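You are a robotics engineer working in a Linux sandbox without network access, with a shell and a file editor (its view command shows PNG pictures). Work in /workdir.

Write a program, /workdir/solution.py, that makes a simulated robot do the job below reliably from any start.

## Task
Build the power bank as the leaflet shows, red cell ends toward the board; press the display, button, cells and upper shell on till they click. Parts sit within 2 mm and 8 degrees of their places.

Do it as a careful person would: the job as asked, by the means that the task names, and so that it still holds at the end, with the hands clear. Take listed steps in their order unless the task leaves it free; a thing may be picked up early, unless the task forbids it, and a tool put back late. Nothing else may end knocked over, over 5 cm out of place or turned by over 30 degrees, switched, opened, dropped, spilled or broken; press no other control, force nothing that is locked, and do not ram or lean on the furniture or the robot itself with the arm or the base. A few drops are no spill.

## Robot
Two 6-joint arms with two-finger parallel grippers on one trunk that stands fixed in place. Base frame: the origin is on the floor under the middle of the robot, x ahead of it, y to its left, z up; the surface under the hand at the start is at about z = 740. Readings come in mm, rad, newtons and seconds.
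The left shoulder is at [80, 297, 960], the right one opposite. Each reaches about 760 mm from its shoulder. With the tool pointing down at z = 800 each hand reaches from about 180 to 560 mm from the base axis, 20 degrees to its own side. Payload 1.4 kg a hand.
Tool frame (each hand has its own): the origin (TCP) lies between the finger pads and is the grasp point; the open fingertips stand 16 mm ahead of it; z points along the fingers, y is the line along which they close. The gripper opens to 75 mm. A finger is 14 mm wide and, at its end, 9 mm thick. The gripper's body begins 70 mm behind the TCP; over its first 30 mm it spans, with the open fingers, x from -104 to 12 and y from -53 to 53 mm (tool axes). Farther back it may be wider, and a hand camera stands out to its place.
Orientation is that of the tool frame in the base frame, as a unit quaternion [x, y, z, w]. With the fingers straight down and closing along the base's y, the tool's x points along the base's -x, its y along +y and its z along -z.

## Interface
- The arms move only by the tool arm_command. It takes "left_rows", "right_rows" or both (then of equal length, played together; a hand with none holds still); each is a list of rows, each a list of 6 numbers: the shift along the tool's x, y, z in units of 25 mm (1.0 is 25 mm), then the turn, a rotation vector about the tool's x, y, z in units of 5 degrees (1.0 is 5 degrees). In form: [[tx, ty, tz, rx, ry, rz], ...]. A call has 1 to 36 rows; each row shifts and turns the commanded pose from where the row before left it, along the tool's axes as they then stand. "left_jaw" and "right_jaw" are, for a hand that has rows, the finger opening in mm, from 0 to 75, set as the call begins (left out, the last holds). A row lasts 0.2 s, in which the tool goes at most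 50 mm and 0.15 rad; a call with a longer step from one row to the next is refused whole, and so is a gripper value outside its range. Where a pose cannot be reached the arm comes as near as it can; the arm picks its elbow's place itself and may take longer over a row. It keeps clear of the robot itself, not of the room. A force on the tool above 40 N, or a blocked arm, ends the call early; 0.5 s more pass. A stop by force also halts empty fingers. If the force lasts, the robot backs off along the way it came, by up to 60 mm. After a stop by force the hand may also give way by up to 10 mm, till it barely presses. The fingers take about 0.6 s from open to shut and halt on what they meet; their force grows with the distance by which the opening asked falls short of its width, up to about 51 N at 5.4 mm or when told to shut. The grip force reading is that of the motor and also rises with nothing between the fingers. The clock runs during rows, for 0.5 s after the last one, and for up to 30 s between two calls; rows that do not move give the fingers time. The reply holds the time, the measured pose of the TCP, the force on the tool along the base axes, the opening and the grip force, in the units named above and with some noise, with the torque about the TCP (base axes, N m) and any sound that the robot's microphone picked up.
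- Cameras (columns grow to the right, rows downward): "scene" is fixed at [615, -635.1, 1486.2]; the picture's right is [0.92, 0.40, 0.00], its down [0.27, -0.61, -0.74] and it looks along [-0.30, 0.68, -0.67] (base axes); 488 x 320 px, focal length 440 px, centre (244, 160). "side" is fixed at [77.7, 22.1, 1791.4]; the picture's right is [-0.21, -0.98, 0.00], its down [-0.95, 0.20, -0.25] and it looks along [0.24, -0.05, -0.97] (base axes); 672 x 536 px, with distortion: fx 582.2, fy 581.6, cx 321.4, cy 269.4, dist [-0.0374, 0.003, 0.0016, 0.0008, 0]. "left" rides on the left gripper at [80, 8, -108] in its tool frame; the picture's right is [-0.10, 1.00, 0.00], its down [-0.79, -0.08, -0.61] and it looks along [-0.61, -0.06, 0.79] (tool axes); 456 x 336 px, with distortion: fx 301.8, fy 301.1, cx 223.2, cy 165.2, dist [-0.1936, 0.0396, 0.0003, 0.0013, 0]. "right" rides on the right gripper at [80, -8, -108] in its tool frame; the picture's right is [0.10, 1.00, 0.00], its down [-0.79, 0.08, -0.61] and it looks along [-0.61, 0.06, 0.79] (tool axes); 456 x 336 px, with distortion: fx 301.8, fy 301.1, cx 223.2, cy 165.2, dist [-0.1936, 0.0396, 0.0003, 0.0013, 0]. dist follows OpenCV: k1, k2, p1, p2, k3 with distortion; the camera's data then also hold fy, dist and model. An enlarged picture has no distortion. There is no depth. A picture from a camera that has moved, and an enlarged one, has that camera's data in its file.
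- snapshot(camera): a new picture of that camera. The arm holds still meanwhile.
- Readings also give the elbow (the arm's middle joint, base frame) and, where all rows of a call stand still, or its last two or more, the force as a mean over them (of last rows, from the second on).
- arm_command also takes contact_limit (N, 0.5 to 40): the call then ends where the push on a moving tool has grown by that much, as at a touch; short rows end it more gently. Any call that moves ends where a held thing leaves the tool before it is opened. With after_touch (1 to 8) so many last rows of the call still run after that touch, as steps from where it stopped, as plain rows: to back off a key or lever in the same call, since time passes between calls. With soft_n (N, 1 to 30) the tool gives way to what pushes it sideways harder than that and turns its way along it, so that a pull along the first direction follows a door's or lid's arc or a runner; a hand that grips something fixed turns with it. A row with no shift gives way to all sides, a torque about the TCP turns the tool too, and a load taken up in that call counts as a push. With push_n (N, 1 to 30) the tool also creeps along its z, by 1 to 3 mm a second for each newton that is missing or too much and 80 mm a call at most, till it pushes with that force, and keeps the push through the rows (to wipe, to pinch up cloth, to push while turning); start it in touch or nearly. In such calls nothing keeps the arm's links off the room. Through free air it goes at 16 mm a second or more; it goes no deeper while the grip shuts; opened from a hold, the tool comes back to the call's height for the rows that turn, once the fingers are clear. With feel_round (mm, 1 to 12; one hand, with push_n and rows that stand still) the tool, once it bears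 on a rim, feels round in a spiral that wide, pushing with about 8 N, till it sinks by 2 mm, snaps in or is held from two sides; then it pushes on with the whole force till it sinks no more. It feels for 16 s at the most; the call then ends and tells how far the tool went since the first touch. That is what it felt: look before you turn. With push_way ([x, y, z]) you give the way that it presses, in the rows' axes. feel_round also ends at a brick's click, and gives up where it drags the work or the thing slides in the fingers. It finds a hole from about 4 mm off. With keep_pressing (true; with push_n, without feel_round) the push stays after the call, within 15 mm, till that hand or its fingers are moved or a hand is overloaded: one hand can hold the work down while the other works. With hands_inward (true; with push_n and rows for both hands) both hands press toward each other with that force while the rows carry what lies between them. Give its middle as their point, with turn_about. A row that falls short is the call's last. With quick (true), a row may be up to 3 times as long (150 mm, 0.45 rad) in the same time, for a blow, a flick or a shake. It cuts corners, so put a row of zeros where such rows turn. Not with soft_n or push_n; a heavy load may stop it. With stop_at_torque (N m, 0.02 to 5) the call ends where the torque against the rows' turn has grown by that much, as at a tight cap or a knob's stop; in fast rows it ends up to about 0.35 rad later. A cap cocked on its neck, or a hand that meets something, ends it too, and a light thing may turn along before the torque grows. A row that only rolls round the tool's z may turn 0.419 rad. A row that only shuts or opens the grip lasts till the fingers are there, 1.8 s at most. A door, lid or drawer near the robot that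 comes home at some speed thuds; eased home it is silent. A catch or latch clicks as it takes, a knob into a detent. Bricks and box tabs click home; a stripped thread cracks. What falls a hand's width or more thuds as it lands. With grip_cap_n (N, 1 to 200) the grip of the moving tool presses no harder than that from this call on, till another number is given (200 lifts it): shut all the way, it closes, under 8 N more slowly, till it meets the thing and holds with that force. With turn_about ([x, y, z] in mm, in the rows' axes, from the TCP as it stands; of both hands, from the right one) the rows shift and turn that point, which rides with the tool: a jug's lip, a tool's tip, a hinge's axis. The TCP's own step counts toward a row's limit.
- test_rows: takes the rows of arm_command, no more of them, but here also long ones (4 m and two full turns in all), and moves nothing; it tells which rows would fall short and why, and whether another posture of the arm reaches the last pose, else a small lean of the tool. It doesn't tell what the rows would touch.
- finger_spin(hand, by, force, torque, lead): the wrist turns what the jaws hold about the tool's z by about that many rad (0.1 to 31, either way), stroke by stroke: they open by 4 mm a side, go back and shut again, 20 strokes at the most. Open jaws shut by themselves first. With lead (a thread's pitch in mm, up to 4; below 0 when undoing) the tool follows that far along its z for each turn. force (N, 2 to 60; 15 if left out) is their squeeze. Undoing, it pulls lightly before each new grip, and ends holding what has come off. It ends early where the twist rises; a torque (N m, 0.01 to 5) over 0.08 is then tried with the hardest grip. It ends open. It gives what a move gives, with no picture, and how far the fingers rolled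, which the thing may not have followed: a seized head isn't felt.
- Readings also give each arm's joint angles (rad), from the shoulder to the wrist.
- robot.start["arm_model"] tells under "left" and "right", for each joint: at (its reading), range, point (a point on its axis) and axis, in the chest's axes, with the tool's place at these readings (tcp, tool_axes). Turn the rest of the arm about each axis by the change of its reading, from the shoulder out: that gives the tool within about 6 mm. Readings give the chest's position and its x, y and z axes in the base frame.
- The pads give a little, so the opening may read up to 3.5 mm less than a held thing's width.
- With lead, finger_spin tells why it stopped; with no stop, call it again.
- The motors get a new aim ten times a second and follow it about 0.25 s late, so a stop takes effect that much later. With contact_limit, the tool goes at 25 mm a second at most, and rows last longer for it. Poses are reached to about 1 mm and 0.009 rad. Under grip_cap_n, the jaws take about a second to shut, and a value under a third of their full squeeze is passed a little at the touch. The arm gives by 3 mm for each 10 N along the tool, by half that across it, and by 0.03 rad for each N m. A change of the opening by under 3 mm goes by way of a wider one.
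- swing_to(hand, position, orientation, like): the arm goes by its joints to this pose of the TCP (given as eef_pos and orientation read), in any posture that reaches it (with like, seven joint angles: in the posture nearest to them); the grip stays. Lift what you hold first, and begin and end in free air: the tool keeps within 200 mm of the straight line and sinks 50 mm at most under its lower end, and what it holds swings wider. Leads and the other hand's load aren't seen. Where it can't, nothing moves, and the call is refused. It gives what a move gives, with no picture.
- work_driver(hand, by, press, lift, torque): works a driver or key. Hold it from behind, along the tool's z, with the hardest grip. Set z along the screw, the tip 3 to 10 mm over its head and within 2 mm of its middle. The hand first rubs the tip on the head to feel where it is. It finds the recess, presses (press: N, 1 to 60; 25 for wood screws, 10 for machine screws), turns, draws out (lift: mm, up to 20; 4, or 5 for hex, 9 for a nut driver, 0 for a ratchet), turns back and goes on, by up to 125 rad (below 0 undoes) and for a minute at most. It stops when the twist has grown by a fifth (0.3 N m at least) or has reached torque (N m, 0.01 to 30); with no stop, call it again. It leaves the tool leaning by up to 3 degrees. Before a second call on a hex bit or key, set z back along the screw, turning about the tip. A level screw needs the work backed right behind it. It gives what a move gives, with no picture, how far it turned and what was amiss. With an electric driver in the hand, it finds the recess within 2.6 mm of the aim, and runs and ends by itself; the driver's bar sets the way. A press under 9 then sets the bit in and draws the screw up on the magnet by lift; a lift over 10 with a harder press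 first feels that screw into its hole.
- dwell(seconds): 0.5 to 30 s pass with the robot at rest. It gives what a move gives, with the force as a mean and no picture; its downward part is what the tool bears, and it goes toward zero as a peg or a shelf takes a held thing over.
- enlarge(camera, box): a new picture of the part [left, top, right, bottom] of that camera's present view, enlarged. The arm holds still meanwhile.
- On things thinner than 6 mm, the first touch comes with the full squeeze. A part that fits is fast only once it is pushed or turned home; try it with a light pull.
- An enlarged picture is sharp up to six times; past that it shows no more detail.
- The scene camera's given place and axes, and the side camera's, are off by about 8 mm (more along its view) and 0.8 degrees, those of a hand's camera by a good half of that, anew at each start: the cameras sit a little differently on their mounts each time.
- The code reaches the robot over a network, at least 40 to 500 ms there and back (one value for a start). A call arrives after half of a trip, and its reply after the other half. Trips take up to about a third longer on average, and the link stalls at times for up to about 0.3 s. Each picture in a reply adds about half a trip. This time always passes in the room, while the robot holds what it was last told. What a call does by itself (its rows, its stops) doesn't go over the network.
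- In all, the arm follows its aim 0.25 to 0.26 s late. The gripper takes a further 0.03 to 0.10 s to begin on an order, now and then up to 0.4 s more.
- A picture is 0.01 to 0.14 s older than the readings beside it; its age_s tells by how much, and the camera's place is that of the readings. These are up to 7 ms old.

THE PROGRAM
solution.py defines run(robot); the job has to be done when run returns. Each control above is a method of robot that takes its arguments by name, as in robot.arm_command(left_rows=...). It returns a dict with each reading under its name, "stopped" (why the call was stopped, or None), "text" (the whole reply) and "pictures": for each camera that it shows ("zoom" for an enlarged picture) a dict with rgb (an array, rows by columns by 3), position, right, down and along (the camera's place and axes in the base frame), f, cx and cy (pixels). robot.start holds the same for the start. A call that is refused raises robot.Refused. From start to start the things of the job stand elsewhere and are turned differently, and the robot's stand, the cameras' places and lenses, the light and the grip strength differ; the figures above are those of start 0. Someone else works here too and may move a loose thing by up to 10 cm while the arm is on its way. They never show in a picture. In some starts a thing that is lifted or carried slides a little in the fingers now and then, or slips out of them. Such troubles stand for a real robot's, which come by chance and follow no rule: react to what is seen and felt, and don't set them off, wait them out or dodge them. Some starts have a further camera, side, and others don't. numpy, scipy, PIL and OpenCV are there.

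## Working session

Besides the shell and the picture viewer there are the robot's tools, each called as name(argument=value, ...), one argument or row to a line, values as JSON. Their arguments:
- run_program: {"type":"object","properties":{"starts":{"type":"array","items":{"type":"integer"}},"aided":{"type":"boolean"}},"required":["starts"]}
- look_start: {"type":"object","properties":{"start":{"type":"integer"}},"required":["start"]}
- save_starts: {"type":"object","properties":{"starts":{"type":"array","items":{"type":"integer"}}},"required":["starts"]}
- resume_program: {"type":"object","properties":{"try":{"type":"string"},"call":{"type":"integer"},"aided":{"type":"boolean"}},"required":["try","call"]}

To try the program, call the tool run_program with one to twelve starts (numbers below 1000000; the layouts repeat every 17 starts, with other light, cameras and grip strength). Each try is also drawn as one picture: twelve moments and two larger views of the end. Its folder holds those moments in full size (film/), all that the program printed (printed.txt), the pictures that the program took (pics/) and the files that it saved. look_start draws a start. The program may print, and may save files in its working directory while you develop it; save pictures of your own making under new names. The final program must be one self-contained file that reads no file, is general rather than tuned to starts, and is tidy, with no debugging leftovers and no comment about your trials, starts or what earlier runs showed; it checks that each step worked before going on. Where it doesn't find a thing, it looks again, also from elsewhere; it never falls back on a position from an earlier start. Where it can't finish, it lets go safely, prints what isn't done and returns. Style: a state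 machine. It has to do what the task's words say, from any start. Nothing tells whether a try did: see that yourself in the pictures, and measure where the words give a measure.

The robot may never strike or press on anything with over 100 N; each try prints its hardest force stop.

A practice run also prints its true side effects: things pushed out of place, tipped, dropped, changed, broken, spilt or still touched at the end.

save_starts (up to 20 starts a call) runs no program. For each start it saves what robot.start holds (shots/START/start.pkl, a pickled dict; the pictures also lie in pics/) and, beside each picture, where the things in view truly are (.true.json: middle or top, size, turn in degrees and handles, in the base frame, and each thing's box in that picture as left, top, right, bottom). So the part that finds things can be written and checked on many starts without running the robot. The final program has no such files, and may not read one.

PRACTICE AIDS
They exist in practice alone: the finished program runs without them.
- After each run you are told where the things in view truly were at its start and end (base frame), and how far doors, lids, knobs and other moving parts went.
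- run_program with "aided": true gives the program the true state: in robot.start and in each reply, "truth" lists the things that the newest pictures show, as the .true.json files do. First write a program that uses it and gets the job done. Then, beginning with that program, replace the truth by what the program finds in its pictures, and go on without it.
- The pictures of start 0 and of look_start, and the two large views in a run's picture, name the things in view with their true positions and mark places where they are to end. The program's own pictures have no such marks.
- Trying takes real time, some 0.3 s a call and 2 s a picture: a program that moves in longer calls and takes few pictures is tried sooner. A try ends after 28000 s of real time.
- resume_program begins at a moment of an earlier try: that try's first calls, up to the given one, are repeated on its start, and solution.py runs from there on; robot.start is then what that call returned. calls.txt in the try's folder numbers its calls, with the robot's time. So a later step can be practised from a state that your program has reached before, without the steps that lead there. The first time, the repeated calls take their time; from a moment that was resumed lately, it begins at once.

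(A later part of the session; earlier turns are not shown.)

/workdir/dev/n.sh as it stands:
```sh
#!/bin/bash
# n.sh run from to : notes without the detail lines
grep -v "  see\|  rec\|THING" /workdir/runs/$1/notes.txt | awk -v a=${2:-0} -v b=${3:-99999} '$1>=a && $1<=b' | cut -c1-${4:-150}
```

View /workdir/runs/040_start229/film.png

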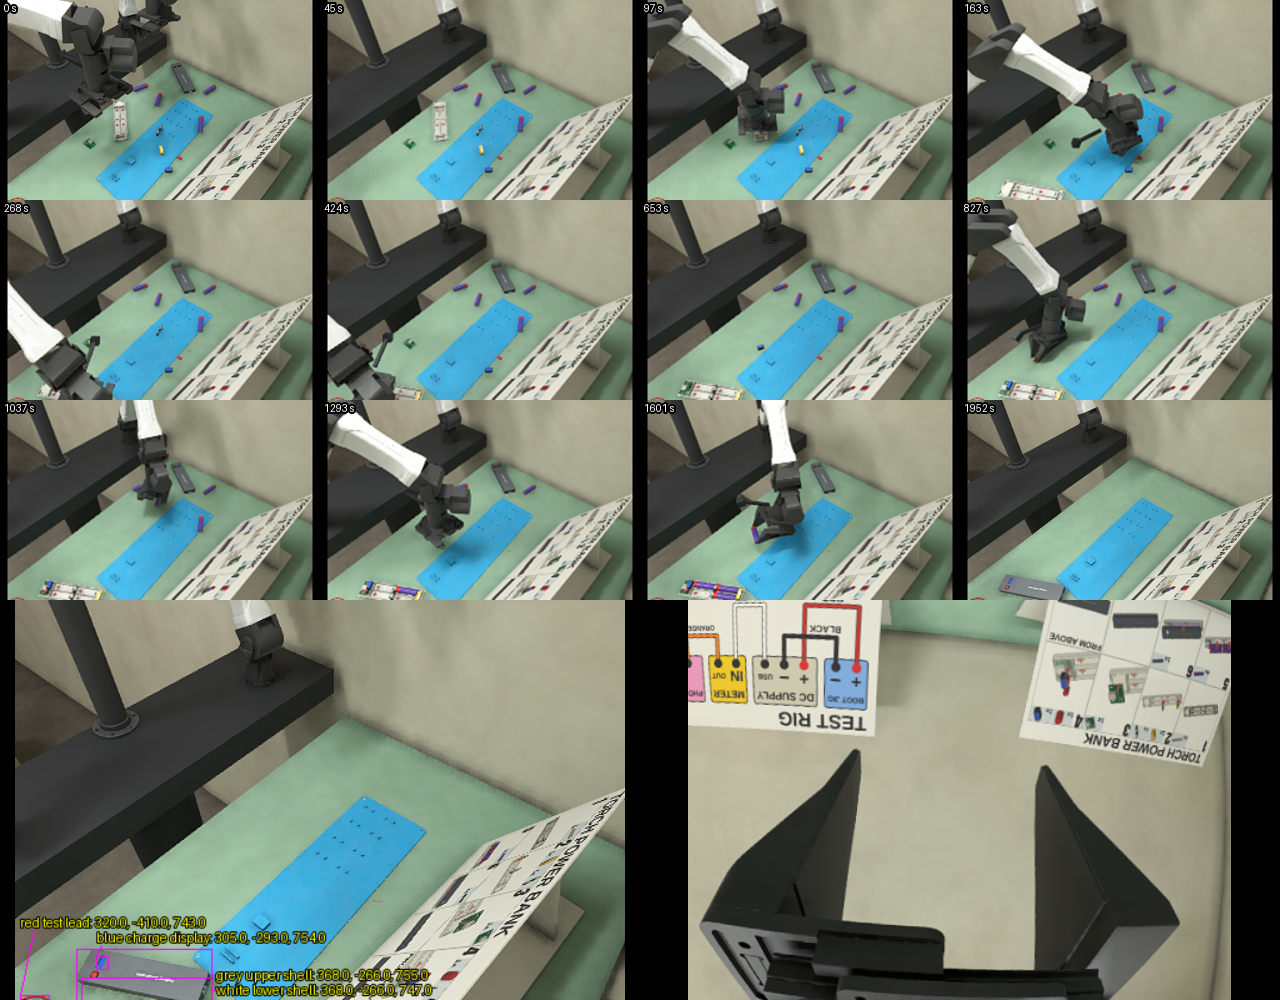

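```bash
cd /workdir; cp -r src dev/src040; cat dev/build.py; cat src/90_job.py
```

```text
"""build.py [extra files]: src + dev models + extras -> solution.py"""
import glob,sys,json,os
def source(extras=()):
    out=''
    for f in sorted(glob.glob('/workdir/src/*.py')):
        if f.endswith('23_kinds.py') and not os.path.exists('/workdir/src/22_models.py'):
            out+=open('/workdir/dev/params.py').read()+'\nfor _k,_v in %r.items(): P[_k].update({a:b for a,b in _v.items() if a in P[_k]})\n'%json.load(open('/workdir/dev/P.json'))+open('/workdir/dev/kinds_dev.py').read()
        out+=open(f).read()
    if extras is None: return ''.join(l for l in out.splitlines(True) if not l.strip().startswith('note('))
    for f in extras: out+='\n'+open(f).read()
    return out
if __name__=='__main__':
    s=source(sys.argv[1:] or None).rstrip('\n')+'\n';compile(s,'solution.py','exec');open('/workdir/solution.py','w').write(s)
# ---------------------------------------------------------------------------
# The job, as a state machine: each state is a method that returns the next one
# ---------------------------------------------------------------------------

GENTLE_FORCE, GRIP_FORCE = 5.0, 20.0
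SEAT_TOLERANCE = 1.5
PARK, PARK_LEAN = (300, 295, 1160), 48 * DEG
# Rounds of poses from which the left hand looks over the bench: position, yaw and lean. The right hand mirrors them.
SURVEYS = ((((220, 110, 980), 40, 8), ((260, 170, 1000), 0, -6), ((390, 170, 1000), 0, 0), ((465, 150, 1000), 0, 16)),
           (((240, 290, 980), -25, 6), ((220, 100, 970), 45, 8), ((310, 130, 980), 45, 10), ((470, 160, 990), 15, 18)),
           (((200, 230, 940), 0, -8), ((260, 20, 970), -40, 14), ((380, 190, 970), 45, 14), ((390, 190, 960), 25, 12)),
           (((290, 40, 970), -25, -8), ((270, 280, 970), 15, -8), ((410, 270, 980), 10, 6), ((430, 30, 980), -20, 8)))
# Where a part does not go in, it is tried so many mm off along the tool's x and y.
NUDGES = ((0, 0), (0, 0), (1, 0), (-1, 0), (0, 0.8), (0, -0.8), (2, 0), (-2, 0))


def parked(arm):
    return hand_pose(np.multiply(PARK, (1, arm.sign, 1)), 0, PARK_LEAN)


class NoWay(Blocked):
    """A move was not begun, as the arm could not have followed it."""


class Dropped(Exception):
    """The part has left the fingers."""


class Job:
    def __init__(self, robot):
        self.robot, self.world, self.room = robot, World(robot), Room()
        self.finder, self.planner = Finder(self.world), Planner(self.world, self.room)
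        self.shell, self.seated = self.world.shell, self.world.seated
        self.busy = None        # the arm that is out over the bench
        self.move = None
        self.tries = Counter()
        self.trouble = None

    def run(self):
        state = self.start
        while state is not None:
            try:
                state = state()
            except (Blocked, Dropped, self.robot.Refused) as trouble:
                print(f"Interrupted: {trouble}")
                stops, state = self.count("stop", 0.5 if isinstance(trouble, NoWay) else 1), self.recover
                if stops >= 12:
                    self.trouble = "the arms are stopped again and again"
                if stops >= 18:
                    break
        left = ", ".join(kind.name for kind, _ in STEPS[len(self.seated):])
        print(f"Not done, as {self.trouble}. Still to be fitted: {left}." if left else "The power bank is built.")

    # -- Helpers --------------------------------------------------------------

    def count(self, what, weight=1):
        """Counts a try of something in the present step; gives the number of tries before it."""
        self.tries[len(self.seated), what] += weight
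        return self.tries[len(self.seated), what] - weight

    def stop(self, reason):
        self.trouble = reason
        return self.finish

    def holding(self):
        return self.move is not None and self.move.thing.carrier is self.move.arm

    def slipped(self):
        return self.holding() and self.move.arm.width < (2 if self.move.grasp.rough else self.move.width - 2.5)

    def missing(self):
        """The kinds to be sought: at first all that lack a part, then only those that the step cannot do without."""
        if self.tries[len(self.seated), "survey"] <= (1 if self.seated else 2):
            return [thing.kind for thing in self.world.things if not thing.known]
        return [kind for kind in (LOWER, STEPS[len(self.seated)][0]) if not any(t.known for t in self.world.loose(kind))]

    def unconfirmed(self):
        kinds = {LOWER, UPPER} & {LOWER, STEPS[len(self.seated)][0]}
        return [thing for thing in self.world.riders(None) if thing.kind in kinds and not thing.confirmed]

    def seat(self, height=0.0):
        return self.shell.pose() @ shift(z=height) @ STEPS[len(self.seated)][1]

    def hand_for(self, T):
        """The pose of the hand that holds its part at T."""
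        return T @ inv(self.move.thing.node.value)

    def tips_at(self, point):
        """The pose of the hand, turned as it held its part, with the fingertips at a point given in the seat's frame."""
        return self.seat() @ pose(point, self.move.grasp.G[:3, :3]) @ shift(*-FINGERTIP)

    def grip_pose(self, lift=0.0):
        """The hand's pose for the planned grasp, or so far over it."""
        thing, grasp = self.move.thing, self.move.grasp
        return shift(z=lift) @ workable((thing.pose() @ grasp.G)[None], grasp.width, thing.points()[:, 2].min())[0][0]

    def park(self):
        if self.busy is not None:
            self.travel(self.busy, parked(self.busy))
        self.busy = None

    def travel(self, arm, goal, width=None, onward=None):
        """Brings a hand to a goal, from which it may have to go on to another pose, and opens it so wide."""
        if self.busy is not arm:
            self.park()
        self.busy, arm.trim = arm, arm.trim / 2
        if width is not None and width < arm.width - 3:
            arm.jaws(width)
        ways = ([arm.aim(T) for T in route] for route in self.planner.routes(arm, goal))
        way = next((way for way in ways if arm.can_follow(way, onward)), None)
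        if way is None:
            self.planner.failures.append((arm, goal if onward is None else onward, 10))
            raise NoWay(f"the {arm.side} arm finds no way")
        arm.send(way + way[-1:])
        with contextlib.suppress(self.robot.Refused):
            arm.swing(goal)
        if width is not None and width > arm.width + 3:
            arm.jaws(width)

    def look_from(self, arm, view):
        self.travel(arm, view, None if self.world.riders(arm) else OPEN)
        picture = arm.picture()
        self.world.find_fingers(arm)
        picture.eye = arm.eye()
        self.room.add(arm, picture)
        self.finder.spot(arm, picture)

    def align(self, wanted, look, points, tolerance):
        """Settles the hand on the pose wanted() till, after look(), these points of the hand are near enough."""
        arm = self.move.arm
        for attempt in range(12):
            if not arm.gets_to(wanted()):
                return False
            arm.settle(wanted())
            if not look():
                return False
            error = np.linalg.norm((apply(arm.pose(), points) - apply(wanted(), points))[:, :2], axis=1).max()
            note("align", attempt, error, twist(inv(wanted()) @ arm.pose()))
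            if error > 15 and attempt > 1:
                return False
            arm.retrim(1.0 if error > 3 else max(1 / (1 + 0.7 * attempt), 0.35))
            if error < tolerance * (1 + attempt / 6):
                return True
        return False

    def release_height(self):
        """How far over its seat the part has to be let go, for the fingertips to clear what is in the shell."""
        across = self.move.arm.width / 2 + np.arange(1, FINGER_THICKNESS + 1.5)
        tips = [FINGERTIP + (x, y, 0) for x in np.linspace(*both(FINGER_WIDTH / 2), 15) for y in (*across, *-across)]
        tips = apply(inv(self.shell.pose()) @ self.hand_for(self.seat()), tips)
        sky = tips[0] + 1e5 * Z
        sunk = (1 - self.world.whole_shape(self.shell).cast(sky, tips - sky)[0].min()) * 1e5
        return max(self.move.thing.kind.release, sunk)

    def see_load(self, picture=None):
        """Feels and looks whether the part is still held as it was; tells whether it can go into the shell so."""
        thing, arm, grasp = self.move.thing, self.move.arm, self.move.grasp
        if self.slipped():
            raise Dropped(f"the {thing.kind.name} slipped out")
        seen = picture is not None and self.world.measure(arm, thing, picture, 6)
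        if not (seen or self.world.see(arm, thing) or self.world.see(arm, thing, 16)):
            return False
        slid = apply(inv(thing.node.value), FINGERTIP) - apply(grasp.G, FINGERTIP)
        note("in hand", slid, rotvec(thing.node.value @ grasp.G) / DEG, self.release_height() if self.move.direct else "")
        return (self.move.direct and np.abs(slid).max() < 6 and slid[2] < 2.5
                and np.linalg.norm(rotvec(thing.node.value @ grasp.G)) < 0.3 and self.release_height() < thing.kind.entry - 2.5)

    def see_load_and_seat(self):
        thing, arm = self.move.thing, self.move.arm
        around = apply(self.seat(), box(0, both(32), both(32), (0, 10))[1])
        picture = arm.picture(np.vstack([around, thing.points()]), 6)
        return self.see_load(picture) and self.world.measure(arm, self.shell, picture, 9)

    def caught(self, height):
        """Feels and looks whether the part has been held back, or tipped in the fingers, on its way down to a height."""
        thing, arm, held = self.move.thing, self.move.arm, self.move.thing.node.value
        if (inv(self.seat(height)) @ thing.pose())[2, 3] > 2.5:
            return True
        if not (self.world.see(arm, thing) or self.world.see(arm, thing, 16)):
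            return False
        corners = thing.kind.shape.corners
        proud = (apply(thing.pose(), corners) - apply(self.seat(height), corners))[:, 2].max()
        note("caught?", True, twist(inv(self.seat(height)) @ thing.pose()), proud)
        tipped = thing.kind is CELL and angle_between(held[:3, 0], thing.node.value[:3, 0]) > 1.8 * DEG
        return tipped or proud > (2.5 if thing.kind is UPPER else 5)

    def let_go(self, play):
        thing, arm = self.move.thing, self.move.arm
        arm.jaws(arm.width + 1 + 2 * play)
        thing.hand_to(None)
        thing.loosen(2, 0.1, 1)
        self.rise()

    def rise(self):
        """Lifts the empty fingers straight out and clear of all things, then opens them to clear the view."""
        arm = self.move.arm
        arm.lift_to(arm.pose()[2, 3] + max(self.planner.clearance().lift(arm.pose(), OPEN), 16))
        arm.jaws(opening(arm.pose(), arm.width, OPEN))

    def shun(self, price=3):
        """Makes the next plans avoid the pose in which the hand is."""
        self.planner.failures.append((self.busy, self.busy.pose(), price))
        return self.choose

    # -- States ---------------------------------------------------------------

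    def start(self):
        for arm in self.world.arms:
            self.busy = arm
            arm.swing(parked(arm))
        self.busy = None
        return self.survey

    def survey(self):
        """Looks over the whole bench; later, where there are leads and elsewhere, till what is missing has been found."""
        first, number = not self.room.drawn, self.count("survey")
        if number > 2 * len(SURVEYS):
            return self.stop(f"the {self.missing()[0].name} was not found")
        views = [] if first else [self.planner.view_of(place) for place in self.finder.best_leads(self.missing())]
        views += [(arm, hand_pose(np.multiply(position, (1, arm.sign, 1)), yaw * arm.sign * DEG, lean * DEG))
                  for arm in sorted(self.world.arms, key=lambda arm: arm is not self.busy)
                  for position, yaw, lean in SURVEYS[number % len(SURVEYS)]]
        for arm, view in views:
            if first or self.missing() and self.planner.clearance().cost(arm, view[None], OPEN)[0] < HOPELESS / 2:
                with contextlib.suppress(NoWay):
                    self.look_from(arm, view)
        self.room.draw([thing for thing in self.world.riders(None) if not self.seated and number < 3])
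        return self.choose

    def study(self):
        """Makes sure which way a shell lies, from where all of it shows."""
        thing = self.unconfirmed()[0]
        arm, view = self.planner.view_of(thing.middle())
        self.travel(arm, view, None if self.world.riders(arm) else OPEN)
        self.finder.confirm(arm, thing)
        return self.choose if thing.confirmed else self.shun

    def choose(self):
        steps = STEPS[len(self.seated):]
        if not steps:
            return self.finish
        if self.missing() or not self.room.drawn:
            return self.survey
        if self.unconfirmed() and self.count("study") < 6:
            return self.study
        if self.holding():
            return self.carry
        kind = steps[0][0]
        if self.count("plan") > 30:
            return self.stop(f"the {kind.name} did not go in")
        things = [thing for thing in self.world.loose(kind) if thing.known]
        strays = self.world.lying_on(self.shell)
        self.move = self.planner.plan([thing for thing in things if thing in strays] or things, steps)
        if strays and strays[0].kind is not kind and self.count("stray") < 3:
            self.move = self.planner.removal(strays[0], steps)
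        awkward = self.planner.shell_costs(self.shell.pose()[None], steps)[0]
        if awkward > AWKWARD and not strays and self.count("shift") < 4:
            better = self.planner.plan([self.shell], steps)
            if better.cost < min(4 * awkward, HOPELESS / 2):
                self.move = better
        thing = self.move.thing
        note("MOVE", thing.kind.name, self.move.arm.side, "r" if self.move.grasp.rough else thing.kind.grasps.index(self.move.grasp), self.move.direct, self.move.cost)
        if self.move.cost > HOPELESS:
            if self.count("hopeless") >= 4:
                return self.stop(f"the {kind.name} is out of reach")
            self.finder.forget(thing)
            return self.survey
        alike = inv(thing.pose()) @ self.move.origin
        self.world.belief.assign(thing.node, lambda: thing.node.value @ alike)
        return self.approach

    def approach(self):
        thing, arm, planned = self.move.thing, self.move.arm, self.grip_pose()
        width = opening(planned, self.move.grasp.width + 18, self.move.grasp.width + 36)
        self.move.hover = self.planner.clearance().lift(planned, width)
        self.travel(arm, self.grip_pose(self.move.hover) @ shift(z=-33), width, planned)
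        self.world.find_fingers(arm)
        if not self.finder.confirm(arm, thing):
            return self.shun if self.count("doubt") else self.choose
        return self.grip if arm.gets_to(self.grip_pose()) and distance(planned, self.grip_pose()) < 10 else self.choose

    def grip(self):
        thing, arm, grasp = self.move.thing, self.move.arm, self.move.grasp
        tolerance = 2.0 if grasp.rough else 1.4
        if not self.align(lambda: self.grip_pose(self.move.hover), lambda: self.world.see(arm, thing), [FINGERTIP], tolerance):
            return self.shun
        arm.jaws(grasp.width + self.planner.clearance(thing).play(self.grip_pose(), grasp.width))
        left = arm.lower_to(self.grip_pose()[2, 3])
        note("at grip", twist(inv(self.grip_pose()) @ arm.pose()))
        for force in (GENTLE_FORCE, GRIP_FORCE)[not grasp.rough:] if left < 3 else ():
            arm.jaws(0, force)
        note("width", arm.width)
        if not (2 if grasp.rough else grasp.width - 3.5) < arm.width < grasp.width + 1.5:
            arm.jaws(max(grasp.width, arm.width) + 9)
            thing.loosen(3, 0.15, 0.5)
            self.rise()
            return self.shun
        self.move.width = arm.width
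        thing.grip(arm, grasp)
        arm.lift_to(arm.pose()[2, 3] + max(self.move.hover, 20))
        return self.carry

    def carry(self):
        """Brings the part over its seat, if it can go in as it is held."""
        thing, arm = self.move.thing, self.move.arm
        if not (self.see_load() and self.count("carry") < 12
                and self.planner.can_seat(arm, self.hand_for(self.seat()), self.move.grasp.width)):
            if self.move.direct:
                self.planner.failures.append((arm, self.seat() @ self.move.grasp.G, 1))
            return self.set_aside
        over = self.hand_for(self.seat(thing.kind.entry + 35)) @ shift(y=40 * (thing.kind is UPPER))
        self.travel(arm, over, onward=self.hand_for(self.seat()))
        if not self.world.see(arm, self.shell, 10):
            self.finder.lose(arm, self.shell)
            return self.choose
        return self.insert

    def set_aside(self):
        """Sets the part down on bare bench, to take it anew."""
        thing, arm = self.move.thing, self.move.arm
        self.room.draw([])
        place = self.planner.place_for(self.move, STEPS[len(self.seated):])

        def down(height=0.0):
            T = workable(self.hand_for(place)[None], self.move.grasp.width, BENCH_TOP)[0][0]
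            points = np.vstack([apply(thing.node.value, thing.kind.shape.points), TIP_CORNERS])
            return shift(z=BENCH_TOP + height - apply(T, points)[:, 2].min()) @ T

        self.travel(arm, down(40), onward=down())
        self.see_load()
        arm.settle(down(14))
        arm.retrim()
        arm.lower_to(down(-1)[2, 3])
        self.let_go(6)
        if self.trouble:
            return self.finish
        thing.rest(Ground())
        self.finder.confirm(arm, thing)
        note("set aside", thing.known, twist(inv(place) @ thing.pose()))
        return self.choose

    def insert(self):
        thing, arm, kind = self.move.thing, self.move.arm, self.move.thing.kind
        nudge = shift(*NUDGES[self.tries[len(self.seated), "miss"] % len(NUDGES)])
        corners = apply(thing.node.value, kind.shape.corners)
        # A cell keeps a little away from the bar, whose edge would catch it; the rib at its other end guides it.
        shy = shift(x=0.6 * np.sign(STEPS[len(self.seated)][1][0, 3]) * (kind is CELL))

        def over(aside=0.0):
            return self.hand_for(self.seat(kind.entry + HOVER) @ shy) @ nudge @ shift(y=aside)

        if kind is UPPER:
            # It hides the lower shell, so the hand lines up beside it and goes the rest of the way by its readings.
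            aligned = (self.align(lambda: over(32), self.see_load_and_seat, corners, 2.5)
                       and self.align(over, self.see_load, corners, 1.0))
        else:
            aligned = self.align(over, self.see_load_and_seat, corners, 0.7)
        if not aligned:
            return self.carry
        arm.clicked, release = False, self.release_height()
        left = arm.lower_to(self.hand_for(self.seat(release))[2, 3])
        note("down", left, twist(inv(self.seat()) @ thing.pose()), arm.push, arm.clicked)
        if kind.click and not kind.release:
            arm.press(min(kind.click, 15), self.hand_for(self.seat(-3))[2, 3])
            note("pressed", twist(inv(self.seat()) @ thing.pose()), arm.clicked)
        if not arm.clicked and self.caught(release):
            arm.move_by((kind.entry + HOVER) * Z, 4)
            if self.count("miss") % 5 < 4:
                return self.insert
            self.shun()
            return self.set_aside
        self.let_go(kind.play)
        return self.inspect

    def inspect(self):
        thing, arm, kind = self.move.thing, self.move.arm, self.move.thing.kind
        seat = STEPS[len(self.seated)][1]
        error = self.world.seat_error(arm, thing, seat)
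        note("INSPECT", kind.name, error, twist(inv(seat) @ thing.node.value), arm.clicked)
        if arm.clicked if kind.click else error < SEAT_TOLERANCE:
            thing.put(seat, self.shell, np.zeros(6))
            self.seated[len(self.seated)] = thing
            return self.choose
        if kind is CELL and error < 18 and abs(thing.pose()[2, 0]) > 6 * DEG and self.count("push") % 6 < 5:
            return self.push
        if error < 6 and self.count("press") % 4 < 2 + (kind is CELL):
            return self.press
        thing.hand_to(None)
        if error == math.inf:
            self.finder.lose(arm, thing)
        return self.choose

    def press(self):
        """Presses on the part with the fingertips."""
        thing, arm, kind = self.move.thing, self.move.arm, self.move.thing.kind
        top = np.array([*apply(self.move.grasp.G, FINGERTIP)[:2], kind.shape.high[2]])
        T = self.tips_at(top) @ shift(x=-5 * (self.move.grasp.G[2, 2] > -0.99))
        proud = max(apply(thing.pose(), top)[2] - apply(self.seat(), top)[2], 0)
        arm.jaws(6 if kind in (CELL, UPPER) else 1)
        if self.align(lambda: shift(z=proud + HOVER) @ T, lambda: True, [FINGERTIP], 1.0):
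            arm.lower_to(T[2, 3] + 1)
            arm.press(kind.click or 7, T[2, 3] - 4)
        note("fingertips", twist(inv(T) @ arm.pose()), arm.clicked)
        self.rise()
        return self.inspect

    def push(self):
        """Pushes on the end at which a cell is propped up, along its length, so that it drops."""
        arm, outward = self.move.arm, np.sign(self.move.thing.pose()[2, 0]) * X
        T = self.tips_at((CELL.shape.high[0] + 22) * outward + (CELL.shape.high[2] + HOVER) * Z)
        T = shift(z=FINGER_WIDTH / 2 * abs(T[2, 0])) @ T
        way = self.seat()[:3, :3] @ -outward
        arm.jaws(1)
        if self.align(lambda: shift(z=HOVER) @ T, lambda: True, [FINGERTIP], 1.5):
            arm.lower_to(T[2, 3])
            arm.move_by(22 * way)
            note("pushed", twist(inv(T) @ arm.pose()), arm.push)
            arm.move_by(-12 * way)
        self.rise()
        arm.move_by(40 * way, 8)
        return self.inspect

    def recover(self):
        arm, dropped = self.busy, self.slipped()
        if dropped:
            self.move.thing.hand_to(None)
        if arm is not None:
            if not dropped:
                self.shun(8)
            arm.back_off()
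        if dropped:
            arm.jaws(opening(arm.pose(), 18, OPEN))
            self.finder.lose(arm, self.move.thing)
        elif self.holding():
            self.move.direct = False
        return self.finish if self.trouble else self.choose

    def finish(self):
        if self.holding():
            if self.count("finish") < 3:
                return self.set_aside
            self.move.arm.lower_to(self.move.arm.pose()[2, 3] - self.move.thing.points()[:, 2].min() + BENCH_TOP)
            self.let_go(6)
        self.park()


def run(robot):
    Job(robot).run()
```

```bash
cd /workdir; bash dev/n.sh 040_start230 755 795 220
```

```text
760 set aside True [0.7 -0.7 -0.1 | 0.0 -0.1 -0.4]
760 MOVE cell left 1 True 3.00
767 align 0 1.98 [-1.6 -1.1 -5.6 | -0.1 -0.3 -0.1]
769 align 1 1.44 [-1.2 0.8 -0.1 | 0.0 -0.3 0.2]
771 at grip [0.4 1.0 -0.4 | 0.0 0.0 0.1]
772 width 17.00
774 in hand [0.1, -0.0, 1.3] [-0.1, 0.1, 0.0] 9.15
780 in hand [0.1, -0.0, 1.3] [-0.2, 0.1, 0.0] 9.15
780 align 0 0.62 [-0.3 0.5 2.3 | -0.3 0.3 0.1]
782 down 0.28 [2.0 -0.8 9.4 | -0.2 -0.4 0.1] 0.30 False
783 caught? True [2.1 -0.8 0.4 | -0.2 -0.4 0.1] 0.64
784 REPLY None ['heard: snap']
787 UNSEEN lower shell 0.36 137 [1.4 -6.5 0.1 | -0.3 -0.2 -2.6]
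787 INSPECT cell inf [0.0 0.0 0.0 | 0.0 0.0 0.0] True
791 MOVE upper shell left 1 True 2.07
```

```bash
cd /workdir; cat src/10_geom.py src/20_shapes.py src/22_models.py src/23_kinds.py src/25_palette.py
```

```text
import contextlib
import itertools
import math
from collections import Counter
from dataclasses import dataclass, replace

import cv2
import numpy as np
from scipy.linalg import block_diag
from scipy.spatial import ConvexHull
from scipy.spatial.transform import Rotation

# ---------------------------------------------------------------------------
# Poses: 4 x 4 matrices, in mm and rad
# ---------------------------------------------------------------------------

X, Y, Z = np.eye(3)
SAME = np.eye(4)
DEG = math.pi / 180


def rot(vector):
    return cv2.Rodrigues(np.asarray(vector, float))[0]


def rotvec(matrix):
    (xx, xy, xz), (yx, yy, yz), (zx, zy, zz) = matrix[:3, :3].tolist()
    axis, cosine = (zy - yz, xz - zx, yx - xy), xx + yy + zz - 1
    if cosine < -1.8:
        return Rotation.from_matrix(matrix[:3, :3]).as_rotvec()
    sine = math.hypot(*axis) + 1e-300
    return np.array(axis) * (math.atan2(sine, cosine) / sine)


def pose(position=(0, 0, 0), rotation=np.eye(3)):
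    T = SAME.copy()
    T[:3, :3] = rotation
    T[:3, 3] = position
    return T


def shift(x=0.0, y=0.0, z=0.0):
    return pose((x, y, z))


def turn(axis, angle):
    return pose(rotation=rot(np.asarray(axis, float) * angle))


def about(point, axis, angle):
    return pose(point) @ turn(axis, angle) @ pose(-point)


def inv(T):
    return pose(-T[:3, :3].T @ T[:3, 3], T[:3, :3].T)


def apply(T, points):
    return np.asarray(points, float) @ T[:3, :3].T + T[:3, 3]


def twist(T):
    """A pose as six numbers: its shift and its rotation vector."""
    return np.concatenate([T[:3, 3], rotvec(T)])


def untwist(six):
    return pose(six[:3], rot(six[3:]))


def unit(vector):
    return np.asarray(vector, float) / np.linalg.norm(vector)


def wrap(angle):
    return (angle + math.pi) % (2 * math.pi) - math.pi


def heading(vector):
    return math.atan2(vector[1], vector[0])


def angle_between(a, b):
    return math.acos(np.clip(unit(a) @ unit(b), -1, 1))


def rotation_onto(a, b):
    """The least rotation that takes direction a to direction b."""
    axis = np.cross(a, b)
    size = np.linalg.norm(axis)
    return rot(axis / size * angle_between(a, b)) if size > 1e-9 else np.eye(3)


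def distance(A, B):
    return float(np.linalg.norm(A[:3, 3] - B[:3, 3]))


def outline_of(points, count=1):
    """So many points on each side of the outline that these points have from above."""
    hull = cv2.convexHull(np.float32(points[:, :2]))[:, 0]
    return np.linspace(hull, np.roll(hull, 1, 0), count).reshape(-1, 2)


# ---------------------------------------------------------------------------
# Shapes: unions of convex solids, each of one colour
# ---------------------------------------------------------------------------

COLOURS = ("bench", "mat", "white", "black", "grey", "metal", "yellow", "red", "purple", "blue", "green", "finger",
           "background", "hole", "unknown")
(BENCH, MAT, WHITE, BLACK, GREY, METAL, YELLOW, RED, PURPLE, BLUE, GREEN, FINGER,
 BACKGROUND, HOLE, UNKNOWN) = range(len(COLOURS))


def box(colour, x, y, z):
    return colour, np.array(list(itertools.product(x, y, z)), float)


def rounded(colour, x, y, z, radius, top=0.0, bottom=0.0):
    """A box with rounded upright edges and a chamfer at its top and its bottom."""
    points = []
    for height, inset in ((z[0], bottom), (z[0] + bottom, 0), (z[1] - top, 0), (z[1], top)):
        for quarter, (cx, cy) in enumerate([(x[1] - radius, y[1] - radius), (x[0] + radius, y[1] - radius),
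                                            (x[0] + radius, y[0] + radius), (x[1] - radius, y[0] + radius)]):
            for a in np.linspace(0, math.pi / 2, 4 if radius > 2 else 2) + quarter * math.pi / 2:
                r = max(radius - inset, 0.01)
                points.append((cx + r * math.cos(a), cy + r * math.sin(a), height))
    return colour, np.array(points)


def lathe(colour, profile, centre=(0, 0), axis=2, sides=28):
    """A round body about an axis; the profile lists (place along the axis, radius)."""
    a = (np.arange(sides) + 0.5) * 2 * math.pi / sides
    rings = [np.c_[centre[0] + r * np.cos(a), centre[1] + r * np.sin(a), np.full(sides, h)] for h, r in profile]
    return colour, np.roll(np.vstack(rings), axis - 2, axis=1)


def roofed(colour, x, y, z, ridge_x, ridge_y, rise):
    """A box whose top narrows to a smaller rectangle over its last `rise` mm."""
    return colour, np.vstack([box(colour, x, y, (z[0], z[1] - rise))[1], box(colour, ridge_x, ridge_y, z[1:])[1]])


def both(half, middle=0.0):
    return middle - half, middle + half


class Shape:
    """Casts rays at a union of convex solids and lists their outlines."""

    def __init__(self, solids):
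        self.solids = solids
        self.colour = np.array([colour for colour, _ in solids])
        self.points = np.vstack([points for _, points in solids])
        planes, edges, self.spans, first = [], [], [], 0
        for number, (_, points) in enumerate(solids):
            hull = ConvexHull(points)
            _, keep, face = np.unique(hull.equations.round(4), axis=0, return_index=True, return_inverse=True)
            face = face.ravel() + sum(map(len, planes))
            for i, others in enumerate(hull.neighbors):
                for j in others[(others > i) & (face[others] != face[i])]:
                    a, b = np.intersect1d(hull.simplices[i], hull.simplices[j]) + first
                    edges.append((a, b, face[i], face[j], number))
            self.spans.append((face.min(), face.max() + 1))
            planes.append(hull.equations[keep])
            first += len(points)
        self.planes = np.vstack(planes)
        self.edges = np.array(edges)
        self.boxes = np.array([[points.min(0), points.max(0)] for _, points in solids])
        self.low, self.high = self.points.min(0), self.points.max(0)
        self.middle = (self.low + self.high) / 2
        self.reach = float(np.linalg.norm(self.high - self.middle))
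        self.corners = box(0, *zip(self.low, self.high))[1]

    def cast(self, eye, rays):
        """For each ray from the eye: how far along it the first hit lies, and on which solid."""
        def crossing(low, high, inverse):
            first, second = (low - eye)[:, None] * inverse, (high - eye)[:, None] * inverse
            return np.minimum(first, second).max(0) <= np.maximum(first, second).min(0)

        depth, solid = np.full(len(rays), np.inf), np.full(len(rays), -1)
        rays = np.ascontiguousarray(rays.T)
        inverse = 1 / np.where(np.abs(rays) < 1e-12, 1e-12, rays)
        some = np.flatnonzero(crossing(self.low, self.high, inverse))
        inverse = np.ascontiguousarray(inverse[:, some])
        room = -(self.planes[:, :3] @ eye + self.planes[:, 3])
        for number, ((a, b), bounds) in enumerate(zip(self.spans, self.boxes) if len(some) else ()):
            near = some[crossing(*bounds, inverse)]
            slope = self.planes[a:b, :3] @ rays[:, near]
            t = room[a:b, None] / np.where(slope == 0, 1e-12, slope)
            enter = np.where(slope < 0, t, 0).max(0)
            hit = (enter <= np.where(slope >= 0, t, np.inf).min(0)) & (enter < depth[near]) & (enter > 0)
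            depth[near[hit]], solid[near[hit]] = enter[hit], number
        return depth, solid

    def outline(self, eye):
        """The edges at which a solid turns away from the eye."""
        facing = self.planes[:, :3] @ eye + self.planes[:, 3] > 0
        return self.edges[facing[self.edges[:, 2]] != facing[self.edges[:, 3]]]


# ---------------------------------------------------------------------------
# The shapes of the parts and the fingers. A part's origin is the middle of its foot; a cell's is its centre.
# ---------------------------------------------------------------------------

def wall(solid, axis, sign, inner):
    """What is left of a solid on one side of an axis, from `inner` outward."""
    colour, points = solid
    points = points[points[:, axis] * sign > 0]
    points[:, axis] = sign * np.maximum(points[:, axis] * sign, inner)
    return colour, points


def lower_solids():
    """An open tray with a lip, ribs, pins and polarity signs. Its outer skin may show in any colour."""
    floor, inside = 2.54, 20.48
    rim = rounded(WHITE, both(94), both(24.35), (floor - 0.5, 7.27), 3.72, top=0.3)
    skin = rounded(UNKNOWN, both(94.05), both(24.4), (floor - 0.5, 6.27), 3.72)
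    solids = [rounded(WHITE, both(94), both(24.35), (0, floor), 3.72, bottom=0.8)]
    for s in (-1, 1):
        solids += [wall(rim, 1, s, inside), wall(rim, 0, s, 90.4),
                   roofed(WHITE, both(91.91), (s * inside, s * 22.37), (floor, 11.54), both(91.91), (s * 21.2, s * 22.02), 1.5)]
        solids += [roofed(WHITE, (s * 90.4, s * 91.91), y, (floor, 11.54), (s * 90.99, s * 91.56), y, 1.5)
                   for y in ((-7.8, -22.37), (7.8, 22.37))]
    solids.append(rounded(UNKNOWN, both(94.05), both(24.4), (-0.05, floor - 0.1), 3.72, bottom=0.8))
    for s in (-1, 1):
        solids += [wall(skin, 1, s, inside + 1), wall(skin, 0, s, 91.4)]
    solids += [roofed(WHITE, both(1.2, x), both(inside), (floor, 15.08), both(0.2, x), both(inside), 2) for x in (-79.4, 61)]
    solids += [roofed(WHITE, x, both(1), (floor, 12), x, both(0.15), 1.5) for x in ((-79.4, -12.4), (-6.4, 61))]
    solids.append(box(WHITE, (61, 90.4), both(inside), (floor, 5)))
    for s in (-1, 1):
        solids += [box(WHITE, (-90.4, -79.4), (s * 14.6, s * inside), (floor, 10)),
                   lathe(WHITE, [(5, 1.8), (8, 1.8), (10, 0.5)], (84.5, s * 15), sides=8)]
    for y in both(11.08):
        ink = (floor, floor + 0.05)
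        solids += [box(BLACK, both(1.45, x), both(5.46, y), ink) for x in (-69.12, 2.66)]
        solids += [box(RED, both(a, x), both(b, y), ink) for x in (-23.13, 48.66) for a, b in ((1.65, 5.94), (5.94, 1.65))]
    return solids


def finger_solids(width):
    """Each finger as its pad, its tip and its root."""
    def section(sign, z, inner, outer, bevel=0.0, margin=0.0):
        front, back = 6.5 + 0.013 * (16 - z) + margin, -4.46 - 0.907 * (16 - z) - margin
        return [(x, sign * (width / 2 + y), z) for x, y in ((front, inner), (front - bevel, outer), (back, inner), (back + 2, outer))]

    pad = (15.81, 0, 0.92), (2.26, 0, 1.92), (-11.57, 0.83, 2.92)
    tip = (16, 1.64, 2.62, 0.3), (15.15, 0.82, 3.19, 0.6), (-11.57, 1.92, 7.74, 0.6)
    root = (-10.07, 0, 8.24, 0, 0.5), (-66, 0, 31, 0, 2)
    return [(colour, np.vstack([section(sign, *cut) for cut in cuts]))
            for sign in (-1, 1) for colour, cuts in ((FINGER, pad), (FINGER, tip), (UNKNOWN, root))]


LOWER_SOLIDS = lower_solids()
TORCH_SOLIDS = [rounded(YELLOW, both(4.48), both(13.99), (0, 17.08), 0.76, top=0.46, bottom=0.46),
                box(WHITE, (-4.53, -0.53), both(7.07), (3.42, 17.13))]
BAR_SOLIDS = [rounded(BLACK, both(2.5), both(20.48), (0, 16.05), 0.3),
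              *(box(METAL, both(2.53), (s * 5.17, s * 17.31), (2.92, 16.08)) for s in (-1, 1))]
BOARD_SOLIDS = [box(GREEN, both(13.57), both(19.94), (0, 1.38)),
                box(METAL, (0.08, 13.6), both(6.96), (1.38, 8.17)),
                roofed(BLACK, both(2.55, -7.22), both(8, -6.94), (1.38, 5.25), both(1.82, -7.22), both(7.28, -6.94), 1.06),
                box(METAL, both(3.47, -7.17), both(3.47, 13.02), (1.38, 3.99)),
                lathe(BLACK, [(3.99, 1.96), (6.57, 1.96), (8.16, 1.15)], (-7.17, 13.02), sides=10),
                box(UNKNOWN, (12.6, 13.65), both(6.46), (1.88, 7.67)),
                *(box(UNKNOWN, both(2.3, 8), both(2.3, y), (0.38, 1.43)) for y in both(15))]
DISPLAY_SOLIDS = [rounded(BLACK, both(5.49), both(10.94), (0, 14.11), 0.76),
                  box(BLUE, both(4.63), both(9.5), (13.11, 14.23))]
BUTTON_SOLIDS = [lathe(RED, [(0, 4.44), (14.51, 4.44), (15.05, 3.9)])]
CELL_SOLIDS = [lathe(PURPLE, [(-32.5, 8.47), (-31.74, 9.23), (21.09, 9.23)], axis=0),
               lathe(RED, [(21.09, 9.23), (31.5, 9.23), (32.26, 8.47)], axis=0),
               lathe(METAL, [(-32.6, 6.16), (-31.5, 6.16)], axis=0, sides=16),
               lathe(METAL, [(31.26, 7.12), (32.36, 7.12)], axis=0, sides=16)]
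UPPER_SOLIDS = [rounded(GREY, both(94), both(24.12), (0, 16.13), 3.62, bottom=0.24),
                lathe(HOLE, [(15.1, 5.8), (16.18, 5.8)], (69.3, 13), sides=20),
                box(HOLE, both(4.6, 69.3), both(10, -7.5), (15.1, 16.18))]


# ---------------------------------------------------------------------------
# The parts: how they can lie, how they are held and where they belong
# ---------------------------------------------------------------------------

FINGERTIP = np.array([0.0, 0.0, 16.0])
HEEL = np.array([-50.0, 0.0, -5.0])     # the corner of the fingers' broad part
FINGER_WIDTH, FINGER_THICKNESS = 14.0, 9.0
TIP_CORNERS = FINGERTIP + np.outer(both(FINGER_WIDTH / 2), X)
HALF_TURNS = (SAME, turn(Z, math.pi))


@dataclass(eq=False)
class Grasp:
    G: np.ndarray       # the tool in the part's frame
    width: float
    fits: bool          # whether the part can go into the shell in this grasp
    cost: float
    rough: bool = False     # whether the part may turn as the fingers shut on it


def tool_on(tips, closing, way):
    """The tool's pose with the fingertips at a point."""
    return pose(tips, np.c_[np.cross(closing, way), closing, way]) @ shift(*-FINGERTIP)


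def holds(tips, closing, width, cost=0.0, shallower=0.0):
    """Grasps from above, in which a part can go into the shell. The leaning ones reach farther, and may be shallower."""
    return [Grasp(tool_on(tips + shallower * math.sin(lean) * Z, y, rot(-y * lean) @ -Z), width, True, cost + 10 * lean)
            for lean in (0, 14 * DEG, 26 * DEG) for y in (closing, -closing)]


def pinches(point, closing, width, past=3.0, cost=0.0):
    """Grasps from all round a closing axis, with the fingertips so many mm past a point of the part."""
    ways = [rot(closing * angle) @ (X if abs(closing[2]) > 0.5 else -Z) for angle in np.arange(24) * 15 * DEG]
    return [Grasp(tool_on(point + past * way, y, way), width, False, cost) for way in ways for y in (closing, -closing)]


def down_to(level, grasps):
    """Those of these grasps that come from above, with the fingertips' lower corners brought to a level."""
    return [replace(grasp, G=shift(z=level - apply(grasp.G, TIP_CORNERS)[:, 2].min()) @ grasp.G)
            for grasp in grasps if grasp.G[2, 2] < -0.6]


@dataclass(eq=False)
class Kind:
    name: str
    solids: list
    colour: int                 # the colour by which it is sought
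    grasps: list
    faces: tuple = (-Z,)        # its directions that can point down while it rests, upright first
    turns: tuple = (SAME,)      # the turns that leave it alike
    spin: int = None            # the axis about which it is round
    signs: int = None           # the colour of small signs on it that tell which way it lies
    marks: tuple = ()           # small places on its top or its foot: middle, radius and whether it is a hole
    number: int = 1
    entry: float = 0.0          # how far over its seat it begins to touch the shell
    release: float = 0.0        # how far over its seat it is let go, at the least
    play: float = 4.0           # how far each finger can draw back from it there
    click: float = 0.0          # how hard it may be pressed for its click, in N; 0 where it has none

    def __post_init__(self):
        self.shape = Shape(self.solids)

    def face_down(self, T):
        return min(self.faces, key=lambda face: T[2, :3] @ face)

    def resting(self, face, point, yaw):
        """Its pose on a face, with its middle over a point of the surface."""
        T = turn(Z, yaw) @ pose(rotation=rotation_onto(face, -Z) if face[2] < 0.9 else rot(math.pi * X))
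        middle, foot = apply(T, self.shape.middle), apply(T, self.shape.points)[:, 2].min()
        return pose(np.asarray(point) - (middle[0], middle[1], foot)) @ T


LOWER = Kind("lower shell", LOWER_SOLIDS, WHITE,
             [grasp for x in (0, -50, 50) for grasp in pinches((x, 0, 6), Y, 48.7, cost=abs(x) / 25)], signs=RED)
TORCH = Kind("torch", TORCH_SOLIDS, YELLOW,
             holds((0, 0, 11), X, 9) + holds((0, 0, 11.5), Y, 28, cost=0.3)
             + pinches((0, 0, 8.5), X, 9) + pinches((0, 0, 8.5), Y, 28) + pinches((0, 0, 8.5), Z, 17),
             faces=(-Z, Z, X, -X, Y, -Y), entry=13, release=1.5)
BAR = Kind("contact bar", BAR_SOLIDS, BLACK,
           holds((0, 0, 10), X, 5) + holds((0, 0, 11), Y, 41, cost=0.3)
           + pinches((0, 0, 8), X, 5) + pinches((0, 0, 10), Y, 41) + pinches((0, 0, 8), Z, 16),
           faces=(-Z, Z, X), turns=HALF_TURNS, entry=11, release=1.5)
BOARD = Kind("board", BOARD_SOLIDS, GREEN,
             down_to(3.2, holds((6, 0, 0), Y, 14)) + down_to(2.4, pinches((6.5, 0, 0), Y, 14))
             + down_to(2.4, pinches((1.9, -3, 0), X, 23.4, past=12, cost=3.0)) + pinches((0, 0, 0.7), Y, 40, cost=1.0),
             faces=(-Z, Z, X), marks=tuple(((x, y, 0), 2.6, x > 0) for x in both(8) for y in both(15)),
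             entry=10, release=1, play=2.5)
DISPLAY = Kind("display", DISPLAY_SOLIDS, BLUE,
               holds((0, 0, 9.8), X, 11) + holds((0, 0, 8), Y, 22, cost=0.3)
               + pinches((0, 0, 7), X, 11) + pinches((0, 0, 7), Y, 22) + pinches((0, 0, 7), Z, 14),
               faces=(-Z, Z, X, Y), turns=HALF_TURNS, entry=8, click=12)
BUTTON = Kind("button", BUTTON_SOLIDS, RED,
              holds((0, 0, 9), X, 8.9) + pinches((0, 0, 8.5), Y, 8.9),
              faces=(-Z, Z, X), turns=tuple(turn(Z, a) for a in np.arange(12) * 30 * DEG), spin=2,
              marks=(((0, 0, 15), 2.4, False), ((0, 0, 0), 2.4, True)), entry=6, click=12)
CELL = Kind("cell", CELL_SOLIDS, PURPLE,
            holds((0, 0, -2), Y, 18.4, shallower=3.5) + pinches((0, 0, 0), Y, 18.4, 4) + pinches((0, 0, 0), X, 65, cost=0.5),
            spin=0, number=4, entry=16, release=4, play=1.8, click=18)
UPPER = Kind("upper shell", UPPER_SOLIDS, GREY,
             holds((0, 0, 7), Y, 48.3) + [grasp for x in (0, -55, 55) for grasp in pinches((x, 0, 8), Y, 48.3, cost=abs(x) / 25)],
             marks=(((69.3, 13, 16), 5.8, True), ((-69.3, -13, 16), 5.8, False)), entry=17, click=28)
KINDS = (LOWER, UPPER, BOARD, TORCH, CELL, DISPLAY, BAR, BUTTON)

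# The leaflet's steps: each part with its seat in the lower shell, whose x points to the board.
STEPS = ((TORCH, shift(-85.5, 0, 2.4)), (BAR, shift(-9.4, 0, 2.3)), (BOARD, shift(76.5, 0, 5)),
         (DISPLAY, shift(69.3, -7.1, 7)), (BUTTON, shift(69.3, 13, 9.5)),
         *((CELL, shift(x, y, 11.7)) for x in (-45.1, 26.5) for y in (-11.1, 11.1)),
         (UPPER, shift(0, 0, 7.3)))


# For each colour, the blobs of tones in which it shows: share, middle, and the lower triangle of its spread's root.
# Tones are relative to that of the lit bench. Glossy colours mirror the bench and the mat.
PALETTE = {
    BENCH: [(0.62, (-0.23, -0.01, -0.01), (0.224, 0.003, 0.020, 0.006, 0.004, 0.022)),
            (0.38, (-0.66, -0.01, -0.03), (0.256, -0.003, 0.021, 0.005, 0.005, 0.032))],
    MAT: [(0.67, (0.01, -0.71, 0.39), (0.208, -0.011, 0.062, -0.004, -0.001, 0.022)),
          (0.33, (-0.49, -0.65, 0.41), (0.247, -0.006, 0.083, 0.007, -0.013, 0.037))],
    WHITE: [(0.50, (-0.01, 0.18, 0.10), (0.250, -0.001, 0.020, 0.014, -0.001, 0.025)),
            (0.40, (-0.46, 0.19, 0.07), (0.322, -0.003, 0.021, 0.011, -0.004, 0.027)),
            (0.09, (-0.38, 0.03, 0.00), (0.212, 0.017, 0.083, -0.015, -0.092, 0.074))],
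    BLACK: [(0.50, (-1.27, 0.17, 0.11), (0.301, -0.001, 0.024, 0.013, -0.004, 0.030)),
            (0.25, (-1.43, 0.05, 0.03), (0.319, 0.008, 0.050, -0.002, 0.020, 0.033)),
            (0.15, (-1.62, -0.05, 0.20), (0.293, -0.035, 0.117, 0.018, -0.055, 0.042)),
            (0.10, (-1.45, -0.60, 0.39), (0.190, -0.030, 0.170, 0.008, -0.025, 0.025))],
    GREY: [(0.75, (-0.66, 0.15, 0.16), (0.248, 0.000, 0.018, 0.005, -0.002, 0.021)),
           (0.25, (-1.17, 0.14, 0.11), (0.232, 0.001, 0.039, 0.005, 0.006, 0.028))],
    METAL: [(0.34, (-0.23, 0.19, 0.08), (0.344, -0.004, 0.026, 0.015, -0.009, 0.034)),
            (0.28, (-0.45, 0.02, -0.05), (0.255, 0.001, 0.032, 0.005, 0.013, 0.025)),
            (0.19, (-0.25, -0.51, 0.33), (0.198, -0.006, 0.080, 0.001, -0.010, 0.020)),
            (0.19, (-0.40, 0.04, 0.12), (0.261, 0.016, 0.127, 0.016, -0.066, 0.080))],
    YELLOW: [(0.65, (0.02, 0.33, -1.11), (0.282, -0.013, 0.037, 0.016, -0.098, 0.237)),
             (0.35, (-0.55, 0.26, -0.83), (0.301, 0.017, 0.069, -0.085, -0.184, 0.168))],
    RED: [(0.47, (-0.29, 1.11, 0.05), (0.330, 0.030, 0.164, 0.018, -0.013, 0.046)),
          (0.39, (-0.02, 1.40, 0.00), (0.233, 0.017, 0.061, 0.007, -0.011, 0.034)),
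          (0.14, (-0.45, 1.19, 0.25), (0.324, 0.117, 0.120, -0.042, -0.031, 0.040))],
    PURPLE: [(0.48, (-0.22, 0.44, 0.88), (0.217, 0.003, 0.029, 0.004, 0.017, 0.033)),
             (0.32, (-0.62, 0.38, 0.74), (0.398, -0.001, 0.051, 0.016, 0.073, 0.053)),
             (0.20, (-0.56, 0.25, 0.64), (0.261, 0.014, 0.090, 0.027, -0.015, 0.230))],
    BLUE: [(0.52, (-0.14, -0.51, 0.81), (0.311, 0.011, 0.036, -0.002, -0.011, 0.024)),
           (0.48, (0.02, -0.41, 0.76), (0.264, -0.032, 0.069, 0.005, -0.026, 0.025))],
    GREEN: [(0.55, (-0.78, -0.33, -0.19), (0.349, 0.059, 0.183, 0.038, 0.084, 0.033)),
            (0.45, (-0.56, -0.77, -0.36), (0.236, -0.013, 0.117, -0.002, 0.031, 0.025))],
    FINGER: [(0.74, (-1.20, 0.13, 0.08), (0.222, -0.005, 0.036, 0.008, 0.003, 0.037)),
             (0.26, (-1.10, 0.01, 0.18), (0.208, -0.002, 0.082, 0.012, -0.043, 0.044))],
}
```

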